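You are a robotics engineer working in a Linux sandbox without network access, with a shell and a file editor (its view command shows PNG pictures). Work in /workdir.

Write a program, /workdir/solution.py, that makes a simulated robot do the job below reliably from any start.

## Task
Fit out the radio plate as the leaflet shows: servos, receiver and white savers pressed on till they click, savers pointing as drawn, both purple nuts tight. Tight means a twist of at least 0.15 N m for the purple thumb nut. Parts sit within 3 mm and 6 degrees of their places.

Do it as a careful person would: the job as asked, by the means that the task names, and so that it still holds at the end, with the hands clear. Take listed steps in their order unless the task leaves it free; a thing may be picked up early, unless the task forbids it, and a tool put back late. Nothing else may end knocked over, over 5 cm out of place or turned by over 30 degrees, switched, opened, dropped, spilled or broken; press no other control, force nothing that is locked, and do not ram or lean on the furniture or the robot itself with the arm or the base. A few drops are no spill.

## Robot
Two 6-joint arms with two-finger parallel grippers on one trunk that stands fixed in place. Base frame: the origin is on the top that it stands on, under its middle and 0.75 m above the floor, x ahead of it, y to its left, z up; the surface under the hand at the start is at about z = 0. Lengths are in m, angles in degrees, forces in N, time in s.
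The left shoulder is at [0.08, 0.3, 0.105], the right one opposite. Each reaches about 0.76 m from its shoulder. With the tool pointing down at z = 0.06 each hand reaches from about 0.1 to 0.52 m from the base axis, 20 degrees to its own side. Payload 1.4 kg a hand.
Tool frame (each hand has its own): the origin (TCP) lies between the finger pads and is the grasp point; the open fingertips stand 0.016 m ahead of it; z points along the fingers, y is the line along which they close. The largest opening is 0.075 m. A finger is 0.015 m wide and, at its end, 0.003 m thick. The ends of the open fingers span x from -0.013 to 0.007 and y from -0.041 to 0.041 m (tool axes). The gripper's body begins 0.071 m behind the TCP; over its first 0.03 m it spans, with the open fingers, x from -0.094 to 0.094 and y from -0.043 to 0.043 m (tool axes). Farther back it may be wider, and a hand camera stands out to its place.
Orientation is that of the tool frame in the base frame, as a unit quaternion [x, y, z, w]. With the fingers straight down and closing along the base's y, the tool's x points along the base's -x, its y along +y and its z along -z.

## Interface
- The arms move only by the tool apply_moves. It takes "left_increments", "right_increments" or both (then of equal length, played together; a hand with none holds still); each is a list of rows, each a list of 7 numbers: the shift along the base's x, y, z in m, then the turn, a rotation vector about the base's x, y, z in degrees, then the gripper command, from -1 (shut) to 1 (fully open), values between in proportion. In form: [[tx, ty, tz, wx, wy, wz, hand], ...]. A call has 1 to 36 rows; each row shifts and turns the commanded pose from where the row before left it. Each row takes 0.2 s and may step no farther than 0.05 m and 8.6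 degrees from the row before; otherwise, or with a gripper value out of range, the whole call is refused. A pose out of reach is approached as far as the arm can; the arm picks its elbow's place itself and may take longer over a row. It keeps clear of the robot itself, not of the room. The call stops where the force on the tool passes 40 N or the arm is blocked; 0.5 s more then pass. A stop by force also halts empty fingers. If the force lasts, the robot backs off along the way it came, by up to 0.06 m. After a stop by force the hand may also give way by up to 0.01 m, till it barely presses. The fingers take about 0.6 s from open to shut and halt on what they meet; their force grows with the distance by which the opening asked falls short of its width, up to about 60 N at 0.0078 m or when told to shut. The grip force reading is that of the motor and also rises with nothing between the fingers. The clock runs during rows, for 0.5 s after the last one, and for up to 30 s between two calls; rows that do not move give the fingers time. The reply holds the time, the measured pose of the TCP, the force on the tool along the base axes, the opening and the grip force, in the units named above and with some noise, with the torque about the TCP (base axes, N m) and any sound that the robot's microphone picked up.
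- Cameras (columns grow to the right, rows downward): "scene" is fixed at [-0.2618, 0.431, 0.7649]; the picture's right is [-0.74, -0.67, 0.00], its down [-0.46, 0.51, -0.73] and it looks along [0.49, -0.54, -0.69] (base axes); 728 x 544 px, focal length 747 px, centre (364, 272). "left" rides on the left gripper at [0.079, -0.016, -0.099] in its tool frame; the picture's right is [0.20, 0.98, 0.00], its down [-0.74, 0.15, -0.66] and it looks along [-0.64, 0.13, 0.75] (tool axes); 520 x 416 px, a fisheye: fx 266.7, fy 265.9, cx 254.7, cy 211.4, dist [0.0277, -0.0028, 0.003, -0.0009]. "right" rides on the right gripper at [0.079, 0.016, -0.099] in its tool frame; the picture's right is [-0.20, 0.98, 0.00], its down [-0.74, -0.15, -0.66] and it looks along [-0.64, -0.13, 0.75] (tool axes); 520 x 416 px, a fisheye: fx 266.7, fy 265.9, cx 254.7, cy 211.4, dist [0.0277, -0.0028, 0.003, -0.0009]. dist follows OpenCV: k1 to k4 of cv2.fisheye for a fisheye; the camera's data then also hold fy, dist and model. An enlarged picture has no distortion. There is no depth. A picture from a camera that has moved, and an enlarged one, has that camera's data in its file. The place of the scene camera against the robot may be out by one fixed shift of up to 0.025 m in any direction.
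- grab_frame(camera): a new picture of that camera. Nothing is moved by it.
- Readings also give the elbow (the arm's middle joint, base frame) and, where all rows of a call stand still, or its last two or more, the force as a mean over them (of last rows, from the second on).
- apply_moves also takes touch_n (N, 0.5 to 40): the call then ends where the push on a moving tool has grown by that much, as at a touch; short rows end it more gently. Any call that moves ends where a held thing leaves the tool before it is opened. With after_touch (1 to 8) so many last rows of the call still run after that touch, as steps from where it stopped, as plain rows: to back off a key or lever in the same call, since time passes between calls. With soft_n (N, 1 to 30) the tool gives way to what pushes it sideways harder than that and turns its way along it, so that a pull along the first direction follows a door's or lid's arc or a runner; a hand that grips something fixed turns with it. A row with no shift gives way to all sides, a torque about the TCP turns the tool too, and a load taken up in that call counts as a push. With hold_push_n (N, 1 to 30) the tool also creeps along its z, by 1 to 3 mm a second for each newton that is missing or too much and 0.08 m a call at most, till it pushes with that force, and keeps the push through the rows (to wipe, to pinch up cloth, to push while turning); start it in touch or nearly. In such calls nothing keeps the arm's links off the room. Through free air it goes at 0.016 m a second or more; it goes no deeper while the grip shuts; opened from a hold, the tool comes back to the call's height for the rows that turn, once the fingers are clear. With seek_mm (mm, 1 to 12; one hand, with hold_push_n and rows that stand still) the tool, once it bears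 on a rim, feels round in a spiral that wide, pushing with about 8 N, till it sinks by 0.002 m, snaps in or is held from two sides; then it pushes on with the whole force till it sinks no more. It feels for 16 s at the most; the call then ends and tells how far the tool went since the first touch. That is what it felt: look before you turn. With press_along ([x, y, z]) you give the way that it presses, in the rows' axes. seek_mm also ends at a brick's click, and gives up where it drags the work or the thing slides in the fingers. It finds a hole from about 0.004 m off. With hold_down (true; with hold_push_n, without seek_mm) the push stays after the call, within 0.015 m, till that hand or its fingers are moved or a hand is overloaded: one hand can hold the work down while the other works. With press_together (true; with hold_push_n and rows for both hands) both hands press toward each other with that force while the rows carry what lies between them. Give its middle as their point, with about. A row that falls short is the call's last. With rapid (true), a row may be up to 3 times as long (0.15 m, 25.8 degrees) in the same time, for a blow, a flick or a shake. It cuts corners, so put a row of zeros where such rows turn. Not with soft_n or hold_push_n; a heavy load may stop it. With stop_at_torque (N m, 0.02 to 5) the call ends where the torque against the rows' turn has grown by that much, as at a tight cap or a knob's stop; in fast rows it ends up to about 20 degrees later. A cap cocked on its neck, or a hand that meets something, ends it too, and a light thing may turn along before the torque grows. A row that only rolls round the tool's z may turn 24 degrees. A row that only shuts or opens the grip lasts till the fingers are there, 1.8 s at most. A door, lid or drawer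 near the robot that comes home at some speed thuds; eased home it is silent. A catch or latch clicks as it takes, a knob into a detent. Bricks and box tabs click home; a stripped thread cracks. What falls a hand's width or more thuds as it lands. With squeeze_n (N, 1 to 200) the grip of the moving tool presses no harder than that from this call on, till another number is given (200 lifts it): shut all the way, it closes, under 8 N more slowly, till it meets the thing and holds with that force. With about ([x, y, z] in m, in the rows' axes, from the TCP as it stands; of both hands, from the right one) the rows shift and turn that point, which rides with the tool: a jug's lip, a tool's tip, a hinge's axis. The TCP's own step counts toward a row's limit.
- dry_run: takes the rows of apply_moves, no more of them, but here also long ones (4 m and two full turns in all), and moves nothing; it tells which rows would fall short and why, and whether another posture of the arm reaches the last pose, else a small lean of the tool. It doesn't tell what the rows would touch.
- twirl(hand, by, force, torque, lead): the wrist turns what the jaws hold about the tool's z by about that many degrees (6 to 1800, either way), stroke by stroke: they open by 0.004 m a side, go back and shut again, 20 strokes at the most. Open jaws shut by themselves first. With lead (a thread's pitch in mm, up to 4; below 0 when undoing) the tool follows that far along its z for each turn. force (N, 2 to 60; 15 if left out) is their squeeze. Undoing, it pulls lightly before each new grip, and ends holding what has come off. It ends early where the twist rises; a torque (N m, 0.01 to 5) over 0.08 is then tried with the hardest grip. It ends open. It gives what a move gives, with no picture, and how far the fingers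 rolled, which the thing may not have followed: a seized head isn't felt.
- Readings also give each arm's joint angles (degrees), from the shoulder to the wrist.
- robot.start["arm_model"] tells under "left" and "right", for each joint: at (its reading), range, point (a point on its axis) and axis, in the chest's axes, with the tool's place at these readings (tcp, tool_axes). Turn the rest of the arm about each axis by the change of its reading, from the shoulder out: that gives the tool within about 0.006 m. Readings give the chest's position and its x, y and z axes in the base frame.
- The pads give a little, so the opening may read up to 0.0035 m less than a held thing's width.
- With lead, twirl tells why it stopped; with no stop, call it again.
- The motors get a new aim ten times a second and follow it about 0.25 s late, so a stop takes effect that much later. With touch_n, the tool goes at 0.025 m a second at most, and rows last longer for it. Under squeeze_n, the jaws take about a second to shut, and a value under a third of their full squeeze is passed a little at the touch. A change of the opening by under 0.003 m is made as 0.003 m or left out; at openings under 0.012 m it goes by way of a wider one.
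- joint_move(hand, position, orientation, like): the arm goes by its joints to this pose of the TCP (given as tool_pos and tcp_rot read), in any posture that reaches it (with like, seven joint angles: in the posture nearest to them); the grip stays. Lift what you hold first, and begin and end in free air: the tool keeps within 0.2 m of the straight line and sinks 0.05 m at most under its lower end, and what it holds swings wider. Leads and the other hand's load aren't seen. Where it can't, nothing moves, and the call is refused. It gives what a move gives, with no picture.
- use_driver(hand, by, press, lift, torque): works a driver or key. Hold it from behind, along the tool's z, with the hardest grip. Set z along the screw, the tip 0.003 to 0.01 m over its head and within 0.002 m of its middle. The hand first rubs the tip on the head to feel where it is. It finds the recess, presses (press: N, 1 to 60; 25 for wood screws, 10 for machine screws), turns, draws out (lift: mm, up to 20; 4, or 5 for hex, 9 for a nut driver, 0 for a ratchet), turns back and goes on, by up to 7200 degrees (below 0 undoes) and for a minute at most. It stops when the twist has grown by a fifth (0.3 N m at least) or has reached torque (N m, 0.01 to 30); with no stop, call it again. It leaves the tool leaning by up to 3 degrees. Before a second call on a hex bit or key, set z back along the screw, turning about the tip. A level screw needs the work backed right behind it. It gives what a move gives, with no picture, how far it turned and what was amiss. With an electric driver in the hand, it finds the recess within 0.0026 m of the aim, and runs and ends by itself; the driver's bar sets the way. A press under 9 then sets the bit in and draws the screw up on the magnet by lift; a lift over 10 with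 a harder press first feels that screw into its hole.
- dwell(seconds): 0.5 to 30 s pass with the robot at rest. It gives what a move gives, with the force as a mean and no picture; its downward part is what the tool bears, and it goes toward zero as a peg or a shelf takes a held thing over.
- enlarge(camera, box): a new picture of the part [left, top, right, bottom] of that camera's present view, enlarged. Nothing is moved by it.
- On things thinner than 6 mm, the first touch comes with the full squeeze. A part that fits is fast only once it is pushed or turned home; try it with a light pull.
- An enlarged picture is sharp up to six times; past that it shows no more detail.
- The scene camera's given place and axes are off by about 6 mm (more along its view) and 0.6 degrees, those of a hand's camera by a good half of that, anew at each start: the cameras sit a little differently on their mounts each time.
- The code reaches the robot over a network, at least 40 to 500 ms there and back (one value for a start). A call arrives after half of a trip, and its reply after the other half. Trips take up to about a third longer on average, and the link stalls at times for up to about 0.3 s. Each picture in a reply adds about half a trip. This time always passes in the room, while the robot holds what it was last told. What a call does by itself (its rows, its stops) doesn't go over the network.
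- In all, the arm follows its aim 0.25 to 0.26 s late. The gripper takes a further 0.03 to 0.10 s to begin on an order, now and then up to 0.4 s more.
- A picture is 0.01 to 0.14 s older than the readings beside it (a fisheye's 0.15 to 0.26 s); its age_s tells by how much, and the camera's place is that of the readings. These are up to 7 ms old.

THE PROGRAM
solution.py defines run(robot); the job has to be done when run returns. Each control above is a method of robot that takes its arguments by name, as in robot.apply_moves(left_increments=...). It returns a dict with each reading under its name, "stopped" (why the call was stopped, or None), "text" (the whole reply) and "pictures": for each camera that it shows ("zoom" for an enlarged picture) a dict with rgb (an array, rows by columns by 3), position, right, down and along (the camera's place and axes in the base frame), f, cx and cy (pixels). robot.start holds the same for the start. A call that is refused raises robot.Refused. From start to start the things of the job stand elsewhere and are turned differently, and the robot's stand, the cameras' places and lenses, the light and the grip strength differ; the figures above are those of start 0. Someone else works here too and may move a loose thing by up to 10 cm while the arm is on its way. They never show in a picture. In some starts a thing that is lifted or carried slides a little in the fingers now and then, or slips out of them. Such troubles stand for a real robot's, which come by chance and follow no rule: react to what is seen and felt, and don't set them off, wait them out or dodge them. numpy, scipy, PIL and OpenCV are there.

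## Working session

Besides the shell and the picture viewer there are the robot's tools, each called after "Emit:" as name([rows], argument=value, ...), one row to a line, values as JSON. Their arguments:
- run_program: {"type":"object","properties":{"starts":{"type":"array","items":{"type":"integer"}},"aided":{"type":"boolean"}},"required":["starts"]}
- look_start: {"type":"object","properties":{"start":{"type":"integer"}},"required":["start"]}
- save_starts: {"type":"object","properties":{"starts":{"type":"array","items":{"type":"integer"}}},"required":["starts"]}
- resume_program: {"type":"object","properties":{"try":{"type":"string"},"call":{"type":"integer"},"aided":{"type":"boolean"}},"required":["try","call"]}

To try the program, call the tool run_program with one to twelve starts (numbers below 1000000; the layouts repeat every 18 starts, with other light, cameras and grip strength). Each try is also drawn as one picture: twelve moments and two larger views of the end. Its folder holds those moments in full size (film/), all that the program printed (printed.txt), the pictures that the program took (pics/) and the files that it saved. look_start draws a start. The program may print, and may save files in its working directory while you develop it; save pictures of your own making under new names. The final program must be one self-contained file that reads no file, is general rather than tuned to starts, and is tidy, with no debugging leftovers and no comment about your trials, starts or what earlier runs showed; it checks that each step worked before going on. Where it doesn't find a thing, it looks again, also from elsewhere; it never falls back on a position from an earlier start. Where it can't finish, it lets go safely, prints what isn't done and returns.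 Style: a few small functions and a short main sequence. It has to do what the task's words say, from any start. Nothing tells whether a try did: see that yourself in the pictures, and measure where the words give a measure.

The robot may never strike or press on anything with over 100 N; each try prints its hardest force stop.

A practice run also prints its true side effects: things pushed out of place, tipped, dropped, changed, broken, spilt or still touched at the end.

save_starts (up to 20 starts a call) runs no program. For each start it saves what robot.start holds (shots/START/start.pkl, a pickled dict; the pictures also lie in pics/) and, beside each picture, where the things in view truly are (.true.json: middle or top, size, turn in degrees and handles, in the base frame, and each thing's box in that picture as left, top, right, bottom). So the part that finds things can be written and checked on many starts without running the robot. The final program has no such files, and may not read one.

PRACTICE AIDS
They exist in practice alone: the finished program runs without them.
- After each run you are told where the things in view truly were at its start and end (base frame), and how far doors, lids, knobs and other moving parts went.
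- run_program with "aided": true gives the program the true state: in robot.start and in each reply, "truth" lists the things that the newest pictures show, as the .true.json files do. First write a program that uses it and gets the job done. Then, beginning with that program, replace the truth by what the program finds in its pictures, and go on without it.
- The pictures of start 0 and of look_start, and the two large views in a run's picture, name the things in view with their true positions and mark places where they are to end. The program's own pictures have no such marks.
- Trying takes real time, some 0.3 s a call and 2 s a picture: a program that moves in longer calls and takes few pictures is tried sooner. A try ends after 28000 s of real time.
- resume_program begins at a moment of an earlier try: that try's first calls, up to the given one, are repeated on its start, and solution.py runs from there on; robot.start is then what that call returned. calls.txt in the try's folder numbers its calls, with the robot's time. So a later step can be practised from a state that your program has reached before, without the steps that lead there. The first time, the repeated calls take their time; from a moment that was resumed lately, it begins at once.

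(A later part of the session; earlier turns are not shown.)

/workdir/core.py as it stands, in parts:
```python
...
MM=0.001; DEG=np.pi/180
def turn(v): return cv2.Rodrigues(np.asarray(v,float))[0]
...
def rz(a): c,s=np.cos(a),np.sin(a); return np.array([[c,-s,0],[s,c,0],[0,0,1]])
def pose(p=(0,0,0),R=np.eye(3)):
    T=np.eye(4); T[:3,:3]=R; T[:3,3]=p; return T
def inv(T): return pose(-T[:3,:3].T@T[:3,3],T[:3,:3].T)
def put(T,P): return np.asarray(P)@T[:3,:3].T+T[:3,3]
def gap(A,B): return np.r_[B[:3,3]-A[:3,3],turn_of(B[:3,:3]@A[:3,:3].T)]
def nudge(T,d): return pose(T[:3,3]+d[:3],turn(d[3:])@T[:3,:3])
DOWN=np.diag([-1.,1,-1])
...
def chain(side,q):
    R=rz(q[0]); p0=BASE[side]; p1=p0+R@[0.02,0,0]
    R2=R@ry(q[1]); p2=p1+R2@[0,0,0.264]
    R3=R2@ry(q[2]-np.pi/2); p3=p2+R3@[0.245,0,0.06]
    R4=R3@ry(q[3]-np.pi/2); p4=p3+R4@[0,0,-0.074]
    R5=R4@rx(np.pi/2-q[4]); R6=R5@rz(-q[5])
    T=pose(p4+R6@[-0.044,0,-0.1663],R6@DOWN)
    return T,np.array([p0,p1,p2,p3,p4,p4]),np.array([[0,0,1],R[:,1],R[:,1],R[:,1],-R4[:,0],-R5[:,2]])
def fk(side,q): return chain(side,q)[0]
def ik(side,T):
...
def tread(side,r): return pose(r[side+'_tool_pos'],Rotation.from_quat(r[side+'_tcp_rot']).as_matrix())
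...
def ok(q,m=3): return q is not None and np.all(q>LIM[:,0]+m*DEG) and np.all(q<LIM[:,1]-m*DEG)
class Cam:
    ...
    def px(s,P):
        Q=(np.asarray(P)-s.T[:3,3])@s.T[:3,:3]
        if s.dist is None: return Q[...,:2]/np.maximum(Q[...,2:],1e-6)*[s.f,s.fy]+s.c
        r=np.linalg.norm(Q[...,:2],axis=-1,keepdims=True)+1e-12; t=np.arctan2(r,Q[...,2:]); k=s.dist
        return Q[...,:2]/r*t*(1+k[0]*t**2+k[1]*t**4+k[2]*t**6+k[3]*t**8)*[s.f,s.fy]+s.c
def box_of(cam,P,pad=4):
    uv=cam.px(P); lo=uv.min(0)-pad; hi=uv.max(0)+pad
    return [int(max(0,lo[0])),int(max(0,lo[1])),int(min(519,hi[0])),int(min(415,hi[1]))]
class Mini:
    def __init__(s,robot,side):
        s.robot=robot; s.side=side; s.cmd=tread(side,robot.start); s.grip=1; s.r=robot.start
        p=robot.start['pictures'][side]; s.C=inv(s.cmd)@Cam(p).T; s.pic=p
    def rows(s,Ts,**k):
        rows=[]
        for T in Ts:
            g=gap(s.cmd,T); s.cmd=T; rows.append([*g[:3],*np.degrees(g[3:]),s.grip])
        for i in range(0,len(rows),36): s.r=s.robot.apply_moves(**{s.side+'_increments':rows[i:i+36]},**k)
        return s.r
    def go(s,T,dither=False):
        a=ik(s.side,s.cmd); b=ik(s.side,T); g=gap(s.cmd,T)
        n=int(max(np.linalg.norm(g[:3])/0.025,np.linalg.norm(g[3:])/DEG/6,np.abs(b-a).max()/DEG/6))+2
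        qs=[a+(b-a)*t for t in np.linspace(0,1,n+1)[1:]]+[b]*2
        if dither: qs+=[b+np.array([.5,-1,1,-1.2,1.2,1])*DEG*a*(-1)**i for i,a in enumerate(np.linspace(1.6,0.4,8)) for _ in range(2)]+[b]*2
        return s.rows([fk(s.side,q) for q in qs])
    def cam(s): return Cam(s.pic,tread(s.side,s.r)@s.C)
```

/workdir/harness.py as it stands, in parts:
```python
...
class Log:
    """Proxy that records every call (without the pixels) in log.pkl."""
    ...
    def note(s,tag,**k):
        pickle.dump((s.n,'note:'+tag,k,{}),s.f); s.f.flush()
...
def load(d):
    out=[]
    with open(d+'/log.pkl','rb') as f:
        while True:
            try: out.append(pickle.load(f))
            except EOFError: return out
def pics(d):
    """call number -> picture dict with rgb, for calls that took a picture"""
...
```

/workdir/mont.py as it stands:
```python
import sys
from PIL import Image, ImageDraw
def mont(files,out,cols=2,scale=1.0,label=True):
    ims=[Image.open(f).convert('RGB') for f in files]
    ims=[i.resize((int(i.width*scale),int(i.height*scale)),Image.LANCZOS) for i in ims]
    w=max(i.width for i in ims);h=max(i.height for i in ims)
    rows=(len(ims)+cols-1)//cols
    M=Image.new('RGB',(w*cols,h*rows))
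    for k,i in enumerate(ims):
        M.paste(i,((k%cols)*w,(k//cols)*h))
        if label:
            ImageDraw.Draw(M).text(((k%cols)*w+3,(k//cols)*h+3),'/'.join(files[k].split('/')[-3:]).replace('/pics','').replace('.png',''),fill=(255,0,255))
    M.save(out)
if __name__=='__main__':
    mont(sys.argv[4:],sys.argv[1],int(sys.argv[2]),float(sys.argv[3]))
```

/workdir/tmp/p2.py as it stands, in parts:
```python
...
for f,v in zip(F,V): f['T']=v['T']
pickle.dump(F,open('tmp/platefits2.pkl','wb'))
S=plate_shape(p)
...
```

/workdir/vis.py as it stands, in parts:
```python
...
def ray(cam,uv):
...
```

View /workdir/tmp/a.png

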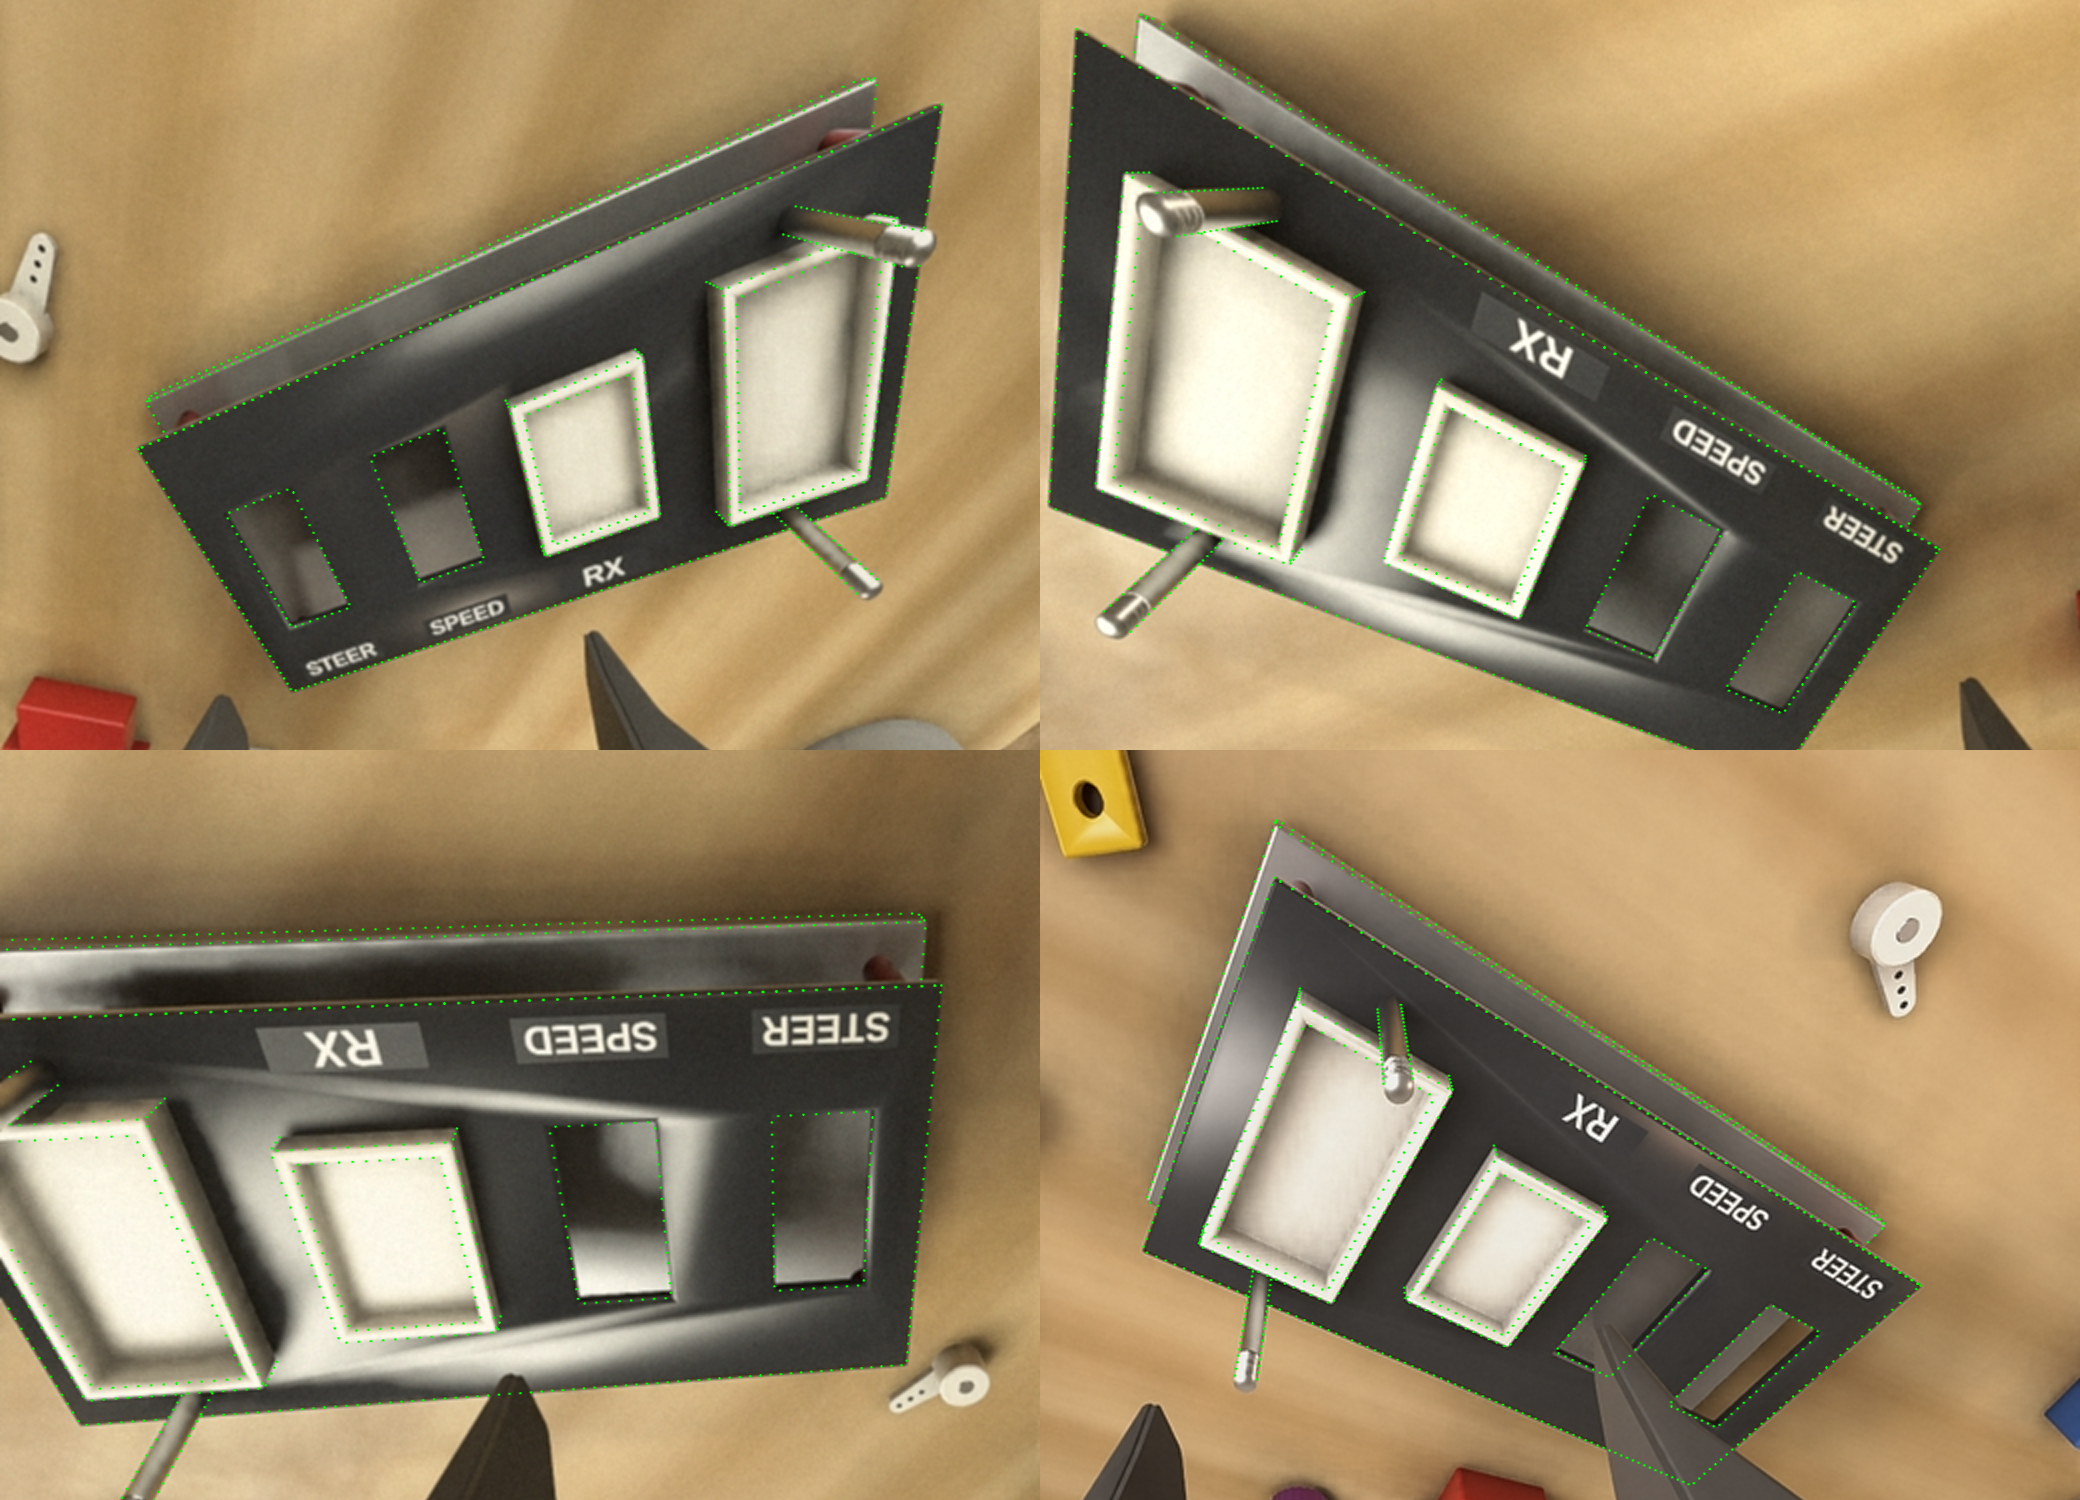

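```bash
cd /workdir; cat > tmp/e1.py <<'EOF'
import sys,pickle; sys.path.insert(0,'/workdir')
from vis import *
from scipy.optimize import least_squares
np.set_printoptions(precision=2,suppress=True,linewidth=200)
F=pickle.load(open('tmp/platefits2.pkl','rb'))
def grav(side,q):
    T,P,A=chain(side,q)
    ms=[(1,(P[1]+P[2])/2,1.2),(2,(P[2]+P[3])/2,0.9),(3,P[3],0.4),(4,P[4],0.4),(5,put(T,[-0.035,0,-0.09]),0.6)]
    return np.array([sum(A[j]@np.cross(c-P[j],[0,0,-9.81*m]) for k,c,m in ms if k>=j) for j in range(6)])
for d in sorted(set(f['d'] for f in F)):
  for side in('right','left'):
    G=[f for f in F if f['d']==d and f['side']==side]
    for f in G: f['Tt']=f['P']@inv(f['T'])@f['Tr']; f['g']=grav(side,f['q'])
    def res(x,mode):
        out=[]
        for f in G:
            dq=x[:6]*DEG
            if mode>=1: dq=dq+x[15:21]*f['g']*DEG
            if mode>=2: dq=dq+x[21:27]*np.clip((f['qc']-f['q'])/(0.5*DEG),-1,1)*DEG
            T=nudge(np.eye(4),np.r_[x[12:14]*MM,0,0,0,x[14]*DEG])@fk(side,f['q']+dq)@nudge(np.eye(4),np.r_[x[6:9]*MM,x[9:12]*DEG])
            g=gap(T,f['Tt']); out.append(np.r_[g[:3]/MM,g[3:]/DEG*3])
        return np.r_[np.ravel(out),x[:12]/5,x[12:15],x[15:]/3]
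    for mode in (0,1,2):
        r=least_squares(res,np.zeros(27),args=(mode,)); e=r.fun[:6*len(G)].reshape(-1,6)/[1,1,1,3,3,3]
        print(d[-7:],side,mode,'rms',np.sqrt((e**2).mean(0)),'off',r.x[:6],'cam',r.x[6:12],'\n      grav',r.x[15:21],'back',r.x[21:])
    if side=='right' and d.endswith('7'):
        for f in G[::2]: print(np.degrees(f['q']).round(0),np.degrees(ik(side,f['Tt'])-f['q']),np.degrees(f['qc']-f['q']),f['g'][1:5])
EOF
python3 tmp/e1.py
```

```text
start11 right 0 rms [1.12 0.91 1.38 0.14 0.43 0.14] off [ 1.33 -0.22  1.01 -1.98  0.85 -0.51] cam [-2.05 -0.38  2.12  0.29  0.09 -0.22] 
      grav [0. 0. 0. 0. 0. 0.] back [0. 0. 0. 0. 0. 0.]
start11 right 1 rms [1.02 0.7  1.27 0.18 0.38 0.14] off [ 1.55  0.84  1.2  -1.36  0.85 -0.56] cam [-1.57 -0.27  5.25  0.22  0.24 -0.36] 
      grav [ 0.   -0.12 -0.29  1.36  1.69  0.4 ] back [0. 0. 0. 0. 0. 0.]
start11 right 2 rms [1.14 0.56 1.14 0.17 0.33 0.09] off [ 1.59  0.64  2.53 -1.46  0.82 -0.54] cam [-2.   -0.32  4.82  0.2   0.24 -0.3 ] 
      grav [ 0.   -0.09 -0.56  1.51  1.28 -0.27] back [-0.13 -0.2  -0.08 -0.07 -0.13 -0.14]
start11 left 0 rms [0.69 0.45 0.69 0.09 0.3  0.13] off [-0.87  0.31  0.68 -1.3   0.18 -3.01] cam [-0.52 -1.05 -0.    0.11  0.02 -2.2 ] 
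      grav [0. 0. 0. 0. 0. 0.] back [0. 0. 0. 0. 0. 0.]
start11 left 1 rms [0.65 0.42 0.59 0.11 0.25 0.14] off [-0.66 -1.18  0.93 -1.17  0.11 -3.12] cam [-0.39 -0.95  2.12  0.15  0.04 -2.4 ] 
      grav [0.   0.11 0.02 0.48 2.37 0.37] back [0. 0. 0. 0. 0. 0.]
start11 left 2 rms [0.58 0.48 0.53 0.1  0.18 0.08] off [-0.78 -0.49  1.87 -1.33  0.17 -3.  ] cam [-0.68 -0.92  0.77  0.15  0.05 -2.29] 
      grav [ 0.    0.06 -0.19  0.23  1.65 -0.07] back [-0.24  0.04  0.03  0.03 -0.19 -0.17]
_start7 right 0 rms [0.62 0.74 0.77 0.21 0.24 0.18] off [ 2.    0.46  0.17 -2.22  0.49 -0.88] cam [ 2.62  1.1   0.64 -0.05 -0.09 -1.73] 
      grav [0. 0. 0. 0. 0. 0.] back [0. 0. 0. 0. 0. 0.]
_start7 right 1 rms [0.64 0.71 0.74 0.2  0.22 0.19] off [ 2.08  0.67 -0.21 -1.9   0.48 -0.9 ] cam [ 2.83  1.1   2.49 -0.06 -0.   -1.75] 
      grav [ 0.   -0.02 -0.03  0.66  1.02  0.09] back [0. 0. 0. 0. 0. 0.]
_start7 right 2 rms [0.55 0.52 0.72 0.2  0.21 0.1 ] off [ 2.13  0.68 -0.73 -1.93  0.46 -0.9 ] cam [ 2.87  1.01  2.24 -0.03 -0.02 -1.68] 
      grav [-0.   -0.01  0.08  0.51  0.94  0.08] back [-0.24 -0.09 -0.04 -0.03 -0.06 -0.16]
[  58.   -9.  115.   63.  103. -113.] [ 1.6  -0.54  1.16 -1.61  0.69 -0.95] [ 0.43 -0.03 -0.68  0.62  0.05  0.35] [ 3.65  4.8   0.23 -0.15]
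[ 66.  -2. 108.  77.  98. -87.] [ 1.64 -0.41  1.27 -2.11  0.08 -0.88] [ 0.29  0.16 -0.81  0.46 -0.09  0.39] [ 4.24  4.52 -0.06 -0.11]
[ 50.  15.  87.  82.  86. -70.] [ 1.25 -1.62  2.94 -3.22  0.35 -1.14] [ 0.06 -0.1  -0.77  0.38 -0.21  0.21] [ 6.38  4.49 -0.09 -0.02]
[ 62.  11.  90.  76. 100. -48.] [ 1.78 -0.69  2.   -2.28  0.61 -0.8 ] [ 0.04  0.11 -0.84  0.38 -0.14 -0.01] [ 6.03  4.59  0.02 -0.12]
[40. 23. 71. 80. 84. -2.] [ 1.58 -1.98  3.69 -3.4   0.81 -1.04] [ 0.02  0.36 -0.73  0.5  -0.09 -0.04] [7.55 4.58 0.07 0.05]
[45.  2. 96. 69. 94. 29.] [ 2.54 -0.95  1.88 -2.12  1.36 -0.23] [ 0.   -0.34 -0.35  0.24 -0.08  0.11] [ 5.06  4.78  0.22 -0.  ]
[36. 10. 92. 73. 83. 47.] [ 2.02 -1.4   2.31 -2.84  0.9  -0.54] [ 0.1  -0.22 -0.38  0.26  0.03  0.29] [5.92 4.65 0.07 0.09]
[ 31.  -4. 107.  68.  81.  60.] [ 2.51 -1.38  1.73 -2.41  1.16 -0.1 ] [-0.03 -0.25 -0.18  0.17  0.06  0.22] [4.15 4.73 0.15 0.11]
[ 24. -10. 117.  66.  71.  75.] [ 2.91 -1.75  1.59 -2.65  1.36  0.27] [-0.13 -0.38 -0.17  0.33  0.01  0.07] [3.42 4.67 0.11 0.19]
[ 40.  -1. 104.  64.  97.  89.] [ 2.17 -0.4   1.   -1.75  1.01 -0.53] [ 0.04 -0.23 -0.29  0.06  0.16  0.31] [ 4.74  4.82  0.25 -0.  ]
[ 31. -18. 117.  80.  85. 101.] [ 3.37 -0.93  1.11 -2.1   0.89  0.9 ] [ 0.32 -0.18 -0.39  0.46  0.05  0.45] [2.23 4.59 0.03 0.09]
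_start7 left 0 rms [0.65 0.45 0.76 0.16 0.23 0.14] off [ 0.54 -0.35  1.96  0.14  0.05 -1.99] cam [ 4.57 -2.74 -7.4   0.64 -0.14  0.11] 
      grav [0. 0. 0. 0. 0. 0.] back [0. 0. 0. 0. 0. 0.]
_start7 left 1 rms [0.65 0.39 0.66 0.09 0.15 0.14] off [ 0.63 -0.68 -0.2   0.49  0.11 -2.02] cam [ 4.79 -2.74 -5.06  0.67 -0.08  0.09] 
      grav [-0.    0.02  0.4   0.48  2.39  0.02] back [0. 0. 0. 0. 0. 0.]
_start7 left 2 rms [0.48 0.19 0.6  0.11 0.16 0.1 ] off [ 0.52 -0.56  0.34  0.67  0.11 -1.93] cam [ 4.75 -2.64 -5.77  0.57 -0.05  0.1 ] 
      grav [-0.    0.02  0.26 -0.79  1.77 -0.  ] back [-0.11 -0.06 -0.07 -0.19 -0.17 -0.02]
```

```bash
cd /workdir; cat > solution.py <<'EOF'
import sys; sys.path.insert(0,'/workdir')
from core import *
from harness import Log
def run(robot):
    robot=Log(robot); rng=np.random.default_rng(2)
    tr=robot.start['truth']; sc=Cam(robot.start['pictures']['scene'])
    A=Mini(robot,'right'); B=Mini(robot,'left')
    for H in (A,B):
        for g in (1,0.2,-0.4,-1,1):
            H.grip=g; r=H.rows([H.cmd]*5); w=r[H.side+'_width']
            b=box_of(H.cam(),put(tread(H.side,H.r),[[x,y,z] for x in(-.02,.02) for y in(-w/2-.014,w/2+.014) for z in(-.02,.022)]),3)
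            robot.enlarge(camera=H.side,box=b); robot.note('finger',side=H.side,w=w,Tr=tread(H.side,H.r))
    for yaw in (-60,-10,40,90,130):
        T=pose([0.3,-0.15,0.14],rz(yaw*DEG)@DOWN)
        if not ok(ik('right',T)): continue
        A.go(T); u=sc.px(put(T,[0,0,-0.09])); h=sc.f/np.linalg.norm(T[:3,3]-sc.T[:3,3])*0.15
        robot.enlarge(camera='scene',box=[int(u[0]-h),int(u[1]-h),int(u[0]+h),int(u[1]+h)]); robot.note('hand',Tr=tread('right',A.r))
    for t in tr:
        if t['name'].split()[0] not in ('orange','yellow','blue','white','red','green','purple'): continue
        c=np.array(t['centre']); H=B if c[1]>0.03 else A
        if H is B: A.go(pose([0.3,-0.3,0.13],DOWN))
        cands=[]
        for _ in range(3000):
            R=turn([*rng.normal(0,10*DEG,2),0])@rz(rng.uniform(-np.pi,np.pi))@DOWN
            T=pose(np.r_[c[:2]-R[:2,0]*rng.uniform(0,0.03),0.07],R); q=ik(H.side,T)
            if ok(q,4) and max(put(T,[[.094,0,-.1],[-.094,0,-.1]])[:,0])<0.47: cands.append((q[5],T))
            if len(cands)==6: break
        cands.sort(key=lambda c:c[0])
        H.go(pose([*H.cmd[:2,3],0.12],DOWN) if ok(ik(H.side,pose([*H.cmd[:2,3],0.12],DOWN))) else H.cmd)
        for _,T in cands:
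            H.go(T); s=max(t['size'])/2+0.006
            b=box_of(H.cam(),c+np.array([[x,y,z] for x in(-s,s) for y in(-s,s) for z in(-c[2],c[2])]),6)
            robot.enlarge(camera=H.side,box=b); robot.note('part',side=H.side,t=t)
        if H is B: B.go(pose([0.35,0.25,0.13],DOWN))
EOF
```

```text
(no output)
```

Emit:
run_program(starts=[1], aided=true)

```text
start 1: the program ran to its end; ended at 287 s after 149 calls; force stops 0; side effects: none; picture: runs/008_start1/film.png
truly, at the start (base frame, m): radio plate middle [0.186, 0.058, 0.045], turned -145.0 degrees; orange battery pack middle [0.305, -0.206, 0.015], turned -9.0 degrees; yellow battery bar middle [0.274, -0.328, 0.004], turned -87.0 degrees; blue servo middle [0.272, -0.114, 0.01], turned 117.0 degrees; white servo saver middle [0.215, -0.12, 0.006], turned 1.0 degrees; red servo middle [0.19, -0.215, 0.01], turned 64.0 degrees; white servo saver middle [0.335, -0.097, 0.006], turned -81.0 degrees; green receiver middle [0.367, 0.068, 0.009], turned 122.0 degrees; purple thumb nut middle [0.401, -0.142, 0.008], turned 30.0 degrees; purple thumb nut middle [0.397, -0.221, 0.008], turned 172.0 degrees; intake trumpet middle [0.355, 0.271, 0.021], turned -90.0 degrees; intake trumpet middle [0.359, 0.323, 0.021], turned -90.0 degrees; brass thumb nut middle [0.42, 0.295, 0.008], turned -90.0 degrees; intake trumpet middle [0.359, 0.219, 0.021], turned -90.0 degrees; brass thumb nut middle [0.42, 0.36, 0.008], turned -90.0 degrees; intake trumpet middle [0.355, 0.375, 0.021], turned -90.0 degrees
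truly, at the end (base frame, m): radio plate middle [0.186, 0.058, 0.045], turned -145.0 degrees; orange battery pack middle [0.305, -0.206, 0.015], turned -9.0 degrees; yellow battery bar middle [0.274, -0.328, 0.004], turned -87.0 degrees; blue servo middle [0.272, -0.114, 0.01], turned 117.0 degrees; white servo saver middle [0.215, -0.12, 0.006], turned 1.0 degrees; red servo middle [0.19, -0.215, 0.01], turned 64.0 degrees; white servo saver middle [0.335, -0.097, 0.006], turned -81.0 degrees; green receiver middle [0.367, 0.068, 0.009], turned 122.0 degrees; purple thumb nut middle [0.401, -0.142, 0.008], turned 30.0 degrees; purple thumb nut middle [0.397, -0.221, 0.008], turned 172.0 degrees; intake trumpet middle [0.355, 0.271, 0.021], turned -90.0 degrees; intake trumpet middle [0.359, 0.219, 0.021], turned -90.0 degrees; intake trumpet middle [0.359, 0.323, 0.021], turned -90.0 degrees; brass thumb nut middle [0.42, 0.295, 0.008], turned -90.0 degrees; cylinder head middle [0.274, 0.3, 0.017], turned -90.0 degrees; intake trumpet middle [0.355, 0.375, 0.021], turned -90.0 degrees
```

```bash
cd /workdir; f=($(ls runs/008_start1/pics/*zoom.png)); echo ${#f[@]}; python3 mont.py tmp/a.png 4 0.95 ${f[@]:0:4} ${f[@]:5:4};  python3 mont.py tmp/b.png 3 0.9 ${f[@]:10:5}
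```

```text
69
```

View /workdir/tmp/a.png

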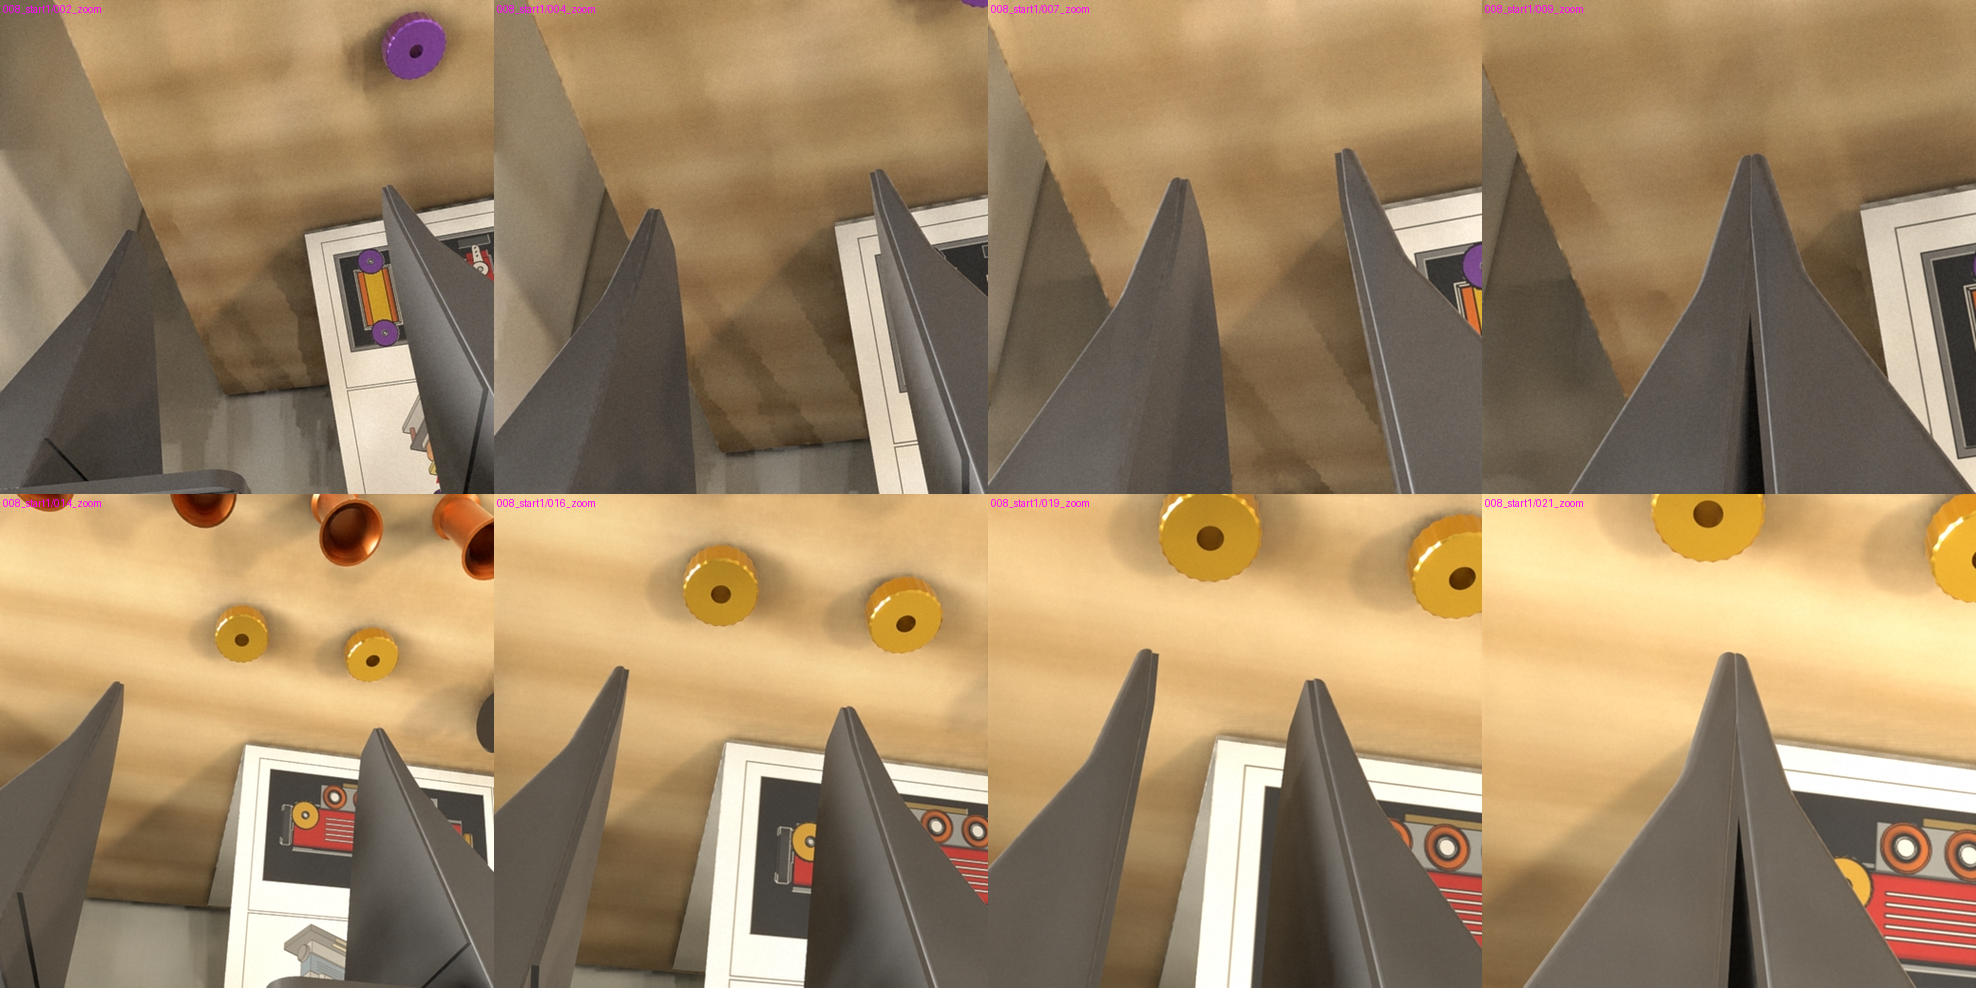

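View /workdir/tmp/b.png

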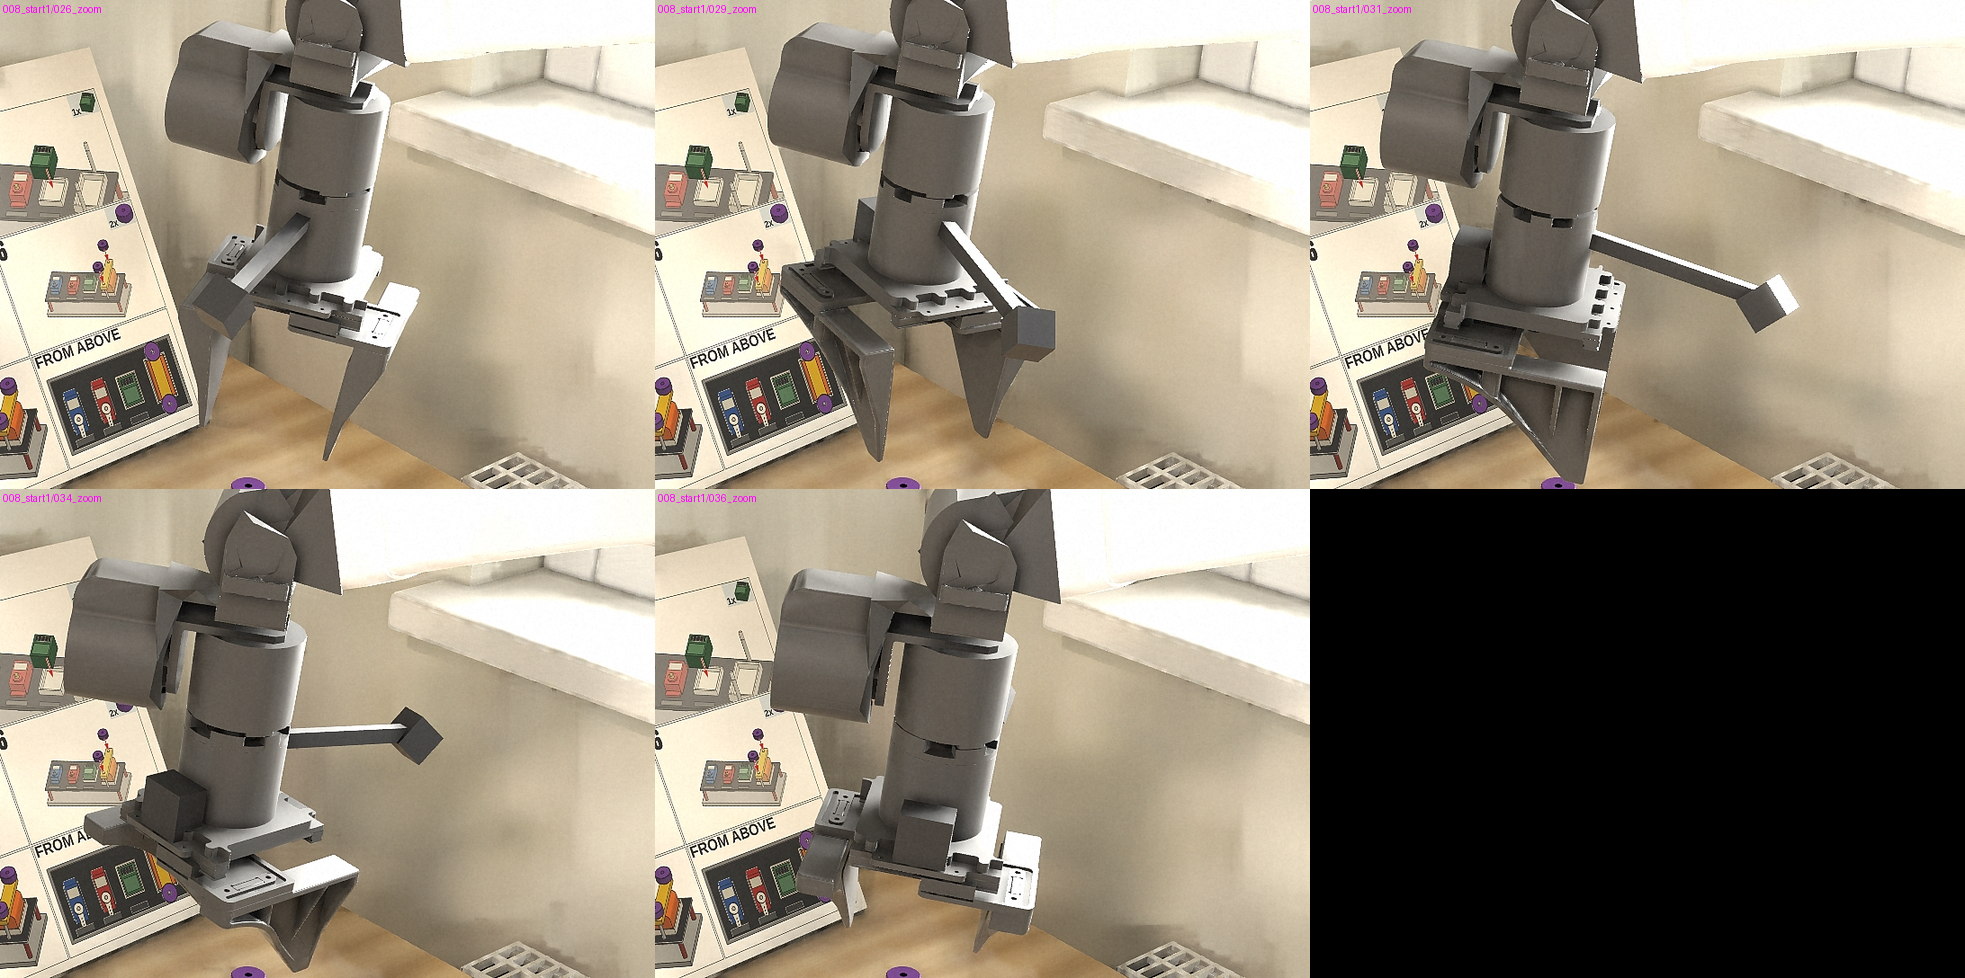

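```bash
cd /workdir; cat > tmp/f0.py <<'EOF'
import sys; sys.path.insert(0,'/workdir')
from vis import *; from harness import *
from scipy.optimize import least_squares
np.set_printoptions(precision=1,suppress=True,linewidth=200)
d='runs/008_start1'; L=load(d); PI=pics(d)
F=[(Cam(PI[a[0]]),b[2]) for a,b in zip(L,L[1:]) if b[1]=='note:finger']
for c,n in F: c.T=inv(n['Tr'])@c.T
print([n['w'] for c,n in F])
def tri(obs):
    def res(X):
        out=[]
        for k,sg,u,v in obs:
            c,n=F[k]; col=k%5; row=k//5
            out+=list(c.px(np.array([X[0],sg*(n['w']/2*1000+X[1]),X[2]])*MM)-(np.array([u-494*col,v-494*row])/0.95))
        return out
    r=least_squares(res,[0,0,0.]); return r.x,np.abs(r.fun).max().round(1)
print('R tip',tri([(0,-1,135,231),(0,1,383,188),(1,-1,659,209),(1,1,871,173),(2,-1,1188,180),(2,1,1336,153),(3,1,1752,157)]))
print('R kink',tri([(1,-1,605,295),(1,1,918,245),(2,-1,1122,293),(2,1,1405,262),(3,-1,1700,288),(3,1,1806,275)]))
print('R back',tri([(1,-1,675,250),(2,-1,1205,232),(2,1,1341,198),(0,-1,149,265)]))
print('L tip',tri([(5,-1,124,684),(5,1,373,730),(6,-1,629,669),(6,1,843,708),(7,-1,1158,654),(7,1,1307,681),(8,1,1734,654)]))
print('L kink',tri([(5,-1,68,741),(6,-1,570,745),(7,-1,1091,762),(8,-1,1686,775),(8,1,1790,795),(7,1,1370,795)]))
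print('L back',tri([(5,1,361,760),(6,1,827,746),(7,1,1292,730),(7,-1,1155,705)]))
# hand silhouettes in the scene camera
H=[(Cam(PI[a[0]]),b[2]) for a,b in zip(L,L[1:]) if b[1]=='note:hand']
for c,n in H: c.T=inv(n['Tr'])@c.T
def onplane(k,u,v,axis,val):
    c=H[k][0]; r=ray(c,np.array([u-655*(k%3),v-489*(k//3)])/0.9); t=(val-c.T[axis,3])/r[axis]; return (c.T[:3,3]+t*r)/MM
for nm,u,v,y in [('tip front',1585,485,39),('tip back',1573,483,39),('front top',1605,385,60),('back kink',1500,402,45),('back top',1427,365,60),('carriage',1425,345,65),('cam',1798,305,16),('cam low',1757,333,16),('body back',1442,285,40),('body front',1622,310,40),('motor5',1380,160,20),('motor5 low',1475,187,30),('roll motor l',1490,290,0),('roll motor r',1585,290,0)]:
    print(nm,onplane(2,u,v,1,y*MM))
EOF
python3 tmp/f0.py
```

```text
[0.0751, 0.045, 0.023, 0.0, 0.0751, 0.0751, 0.045, 0.023, 0.0, 0.0749]
R tip (array([ 0.1,  1. , 22.3]), np.float64(6.0))
R kink (array([-0.4,  7.7, -4.9]), np.float64(10.8))
R back (array([-11.3,   0.6,  23.1]), np.float64(10.5))
L tip (array([ 9.9, -0.8,  6.4]), np.float64(9.4))
L kink (array([ 10.6,   5.5, -19.3]), np.float64(8.0))
L back (array([ 2.1, -1.5,  4.2]), np.float64(6.9))
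tip front [-25.8  39.   50.9]
tip back [-33.2  39.   50.5]
front top [-14.8  60.  -28.2]
back kink [-78.1  45.   -2.4]
back top [-118.7   60.   -29.2]
carriage [-118.6   65.   -44.2]
cam [ 86.2  16.  -68.9]
cam low [ 65.4  16.  -49.3]
body back [-114.5   40.   -71.4]
body front [-10.   40.  -66.3]
motor5 [-155.8   20.  -136.2]
motor5 low [ -97.8   30.  -128.2]
roll motor l [-94.4   0.  -53.6]
roll motor r [-37.    0.  -59.2]
```

```bash
cd /workdir; f=($(ls runs/008_start1/pics/*zoom.png)); python3 mont.py tmp/a.png 6 0.6 ${f[15]} ${f[18]} ${f[21]} ${f[24]} ${f[27]} ${f[29]} ${f[31]} ${f[33]} ${f[35]} ${f[37]} ${f[39]} ${f[41]} ${f[43]} ${f[46]} ${f[49]} ${f[51]} ${f[53]} ${f[55]} ${f[57]} ${f[59]} ${f[61]} ${f[63]} ${f[65]} ${f[68]}
cat > solution.py <<'EOF'
import sys; sys.path.insert(0,'/workdir')
from core import *
from harness import Log
def run(robot):
    robot=Log(robot)
    A=Mini(robot,'right'); B=Mini(robot,'left')
    for H in (A,B):
        H.go(pose([0.3,H.cmd[1,3],0.13],DOWN))
        for g in (1,0.1,-0.6):
            H.grip=g; r=H.rows([H.cmd]*5); w=r[H.side+'_width']
            b=box_of(H.cam(),put(tread(H.side,H.r),[[x,y,z] for x in(-.015,.015) for y in(-w/2-.014,w/2+.014) for z in(-.03,.022)]),3)
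            robot.enlarge(camera=H.side,box=b); robot.note('finger',side=H.side,w=w,Tr=tread(H.side,H.r))
EOF
```

```text
(no output)
```

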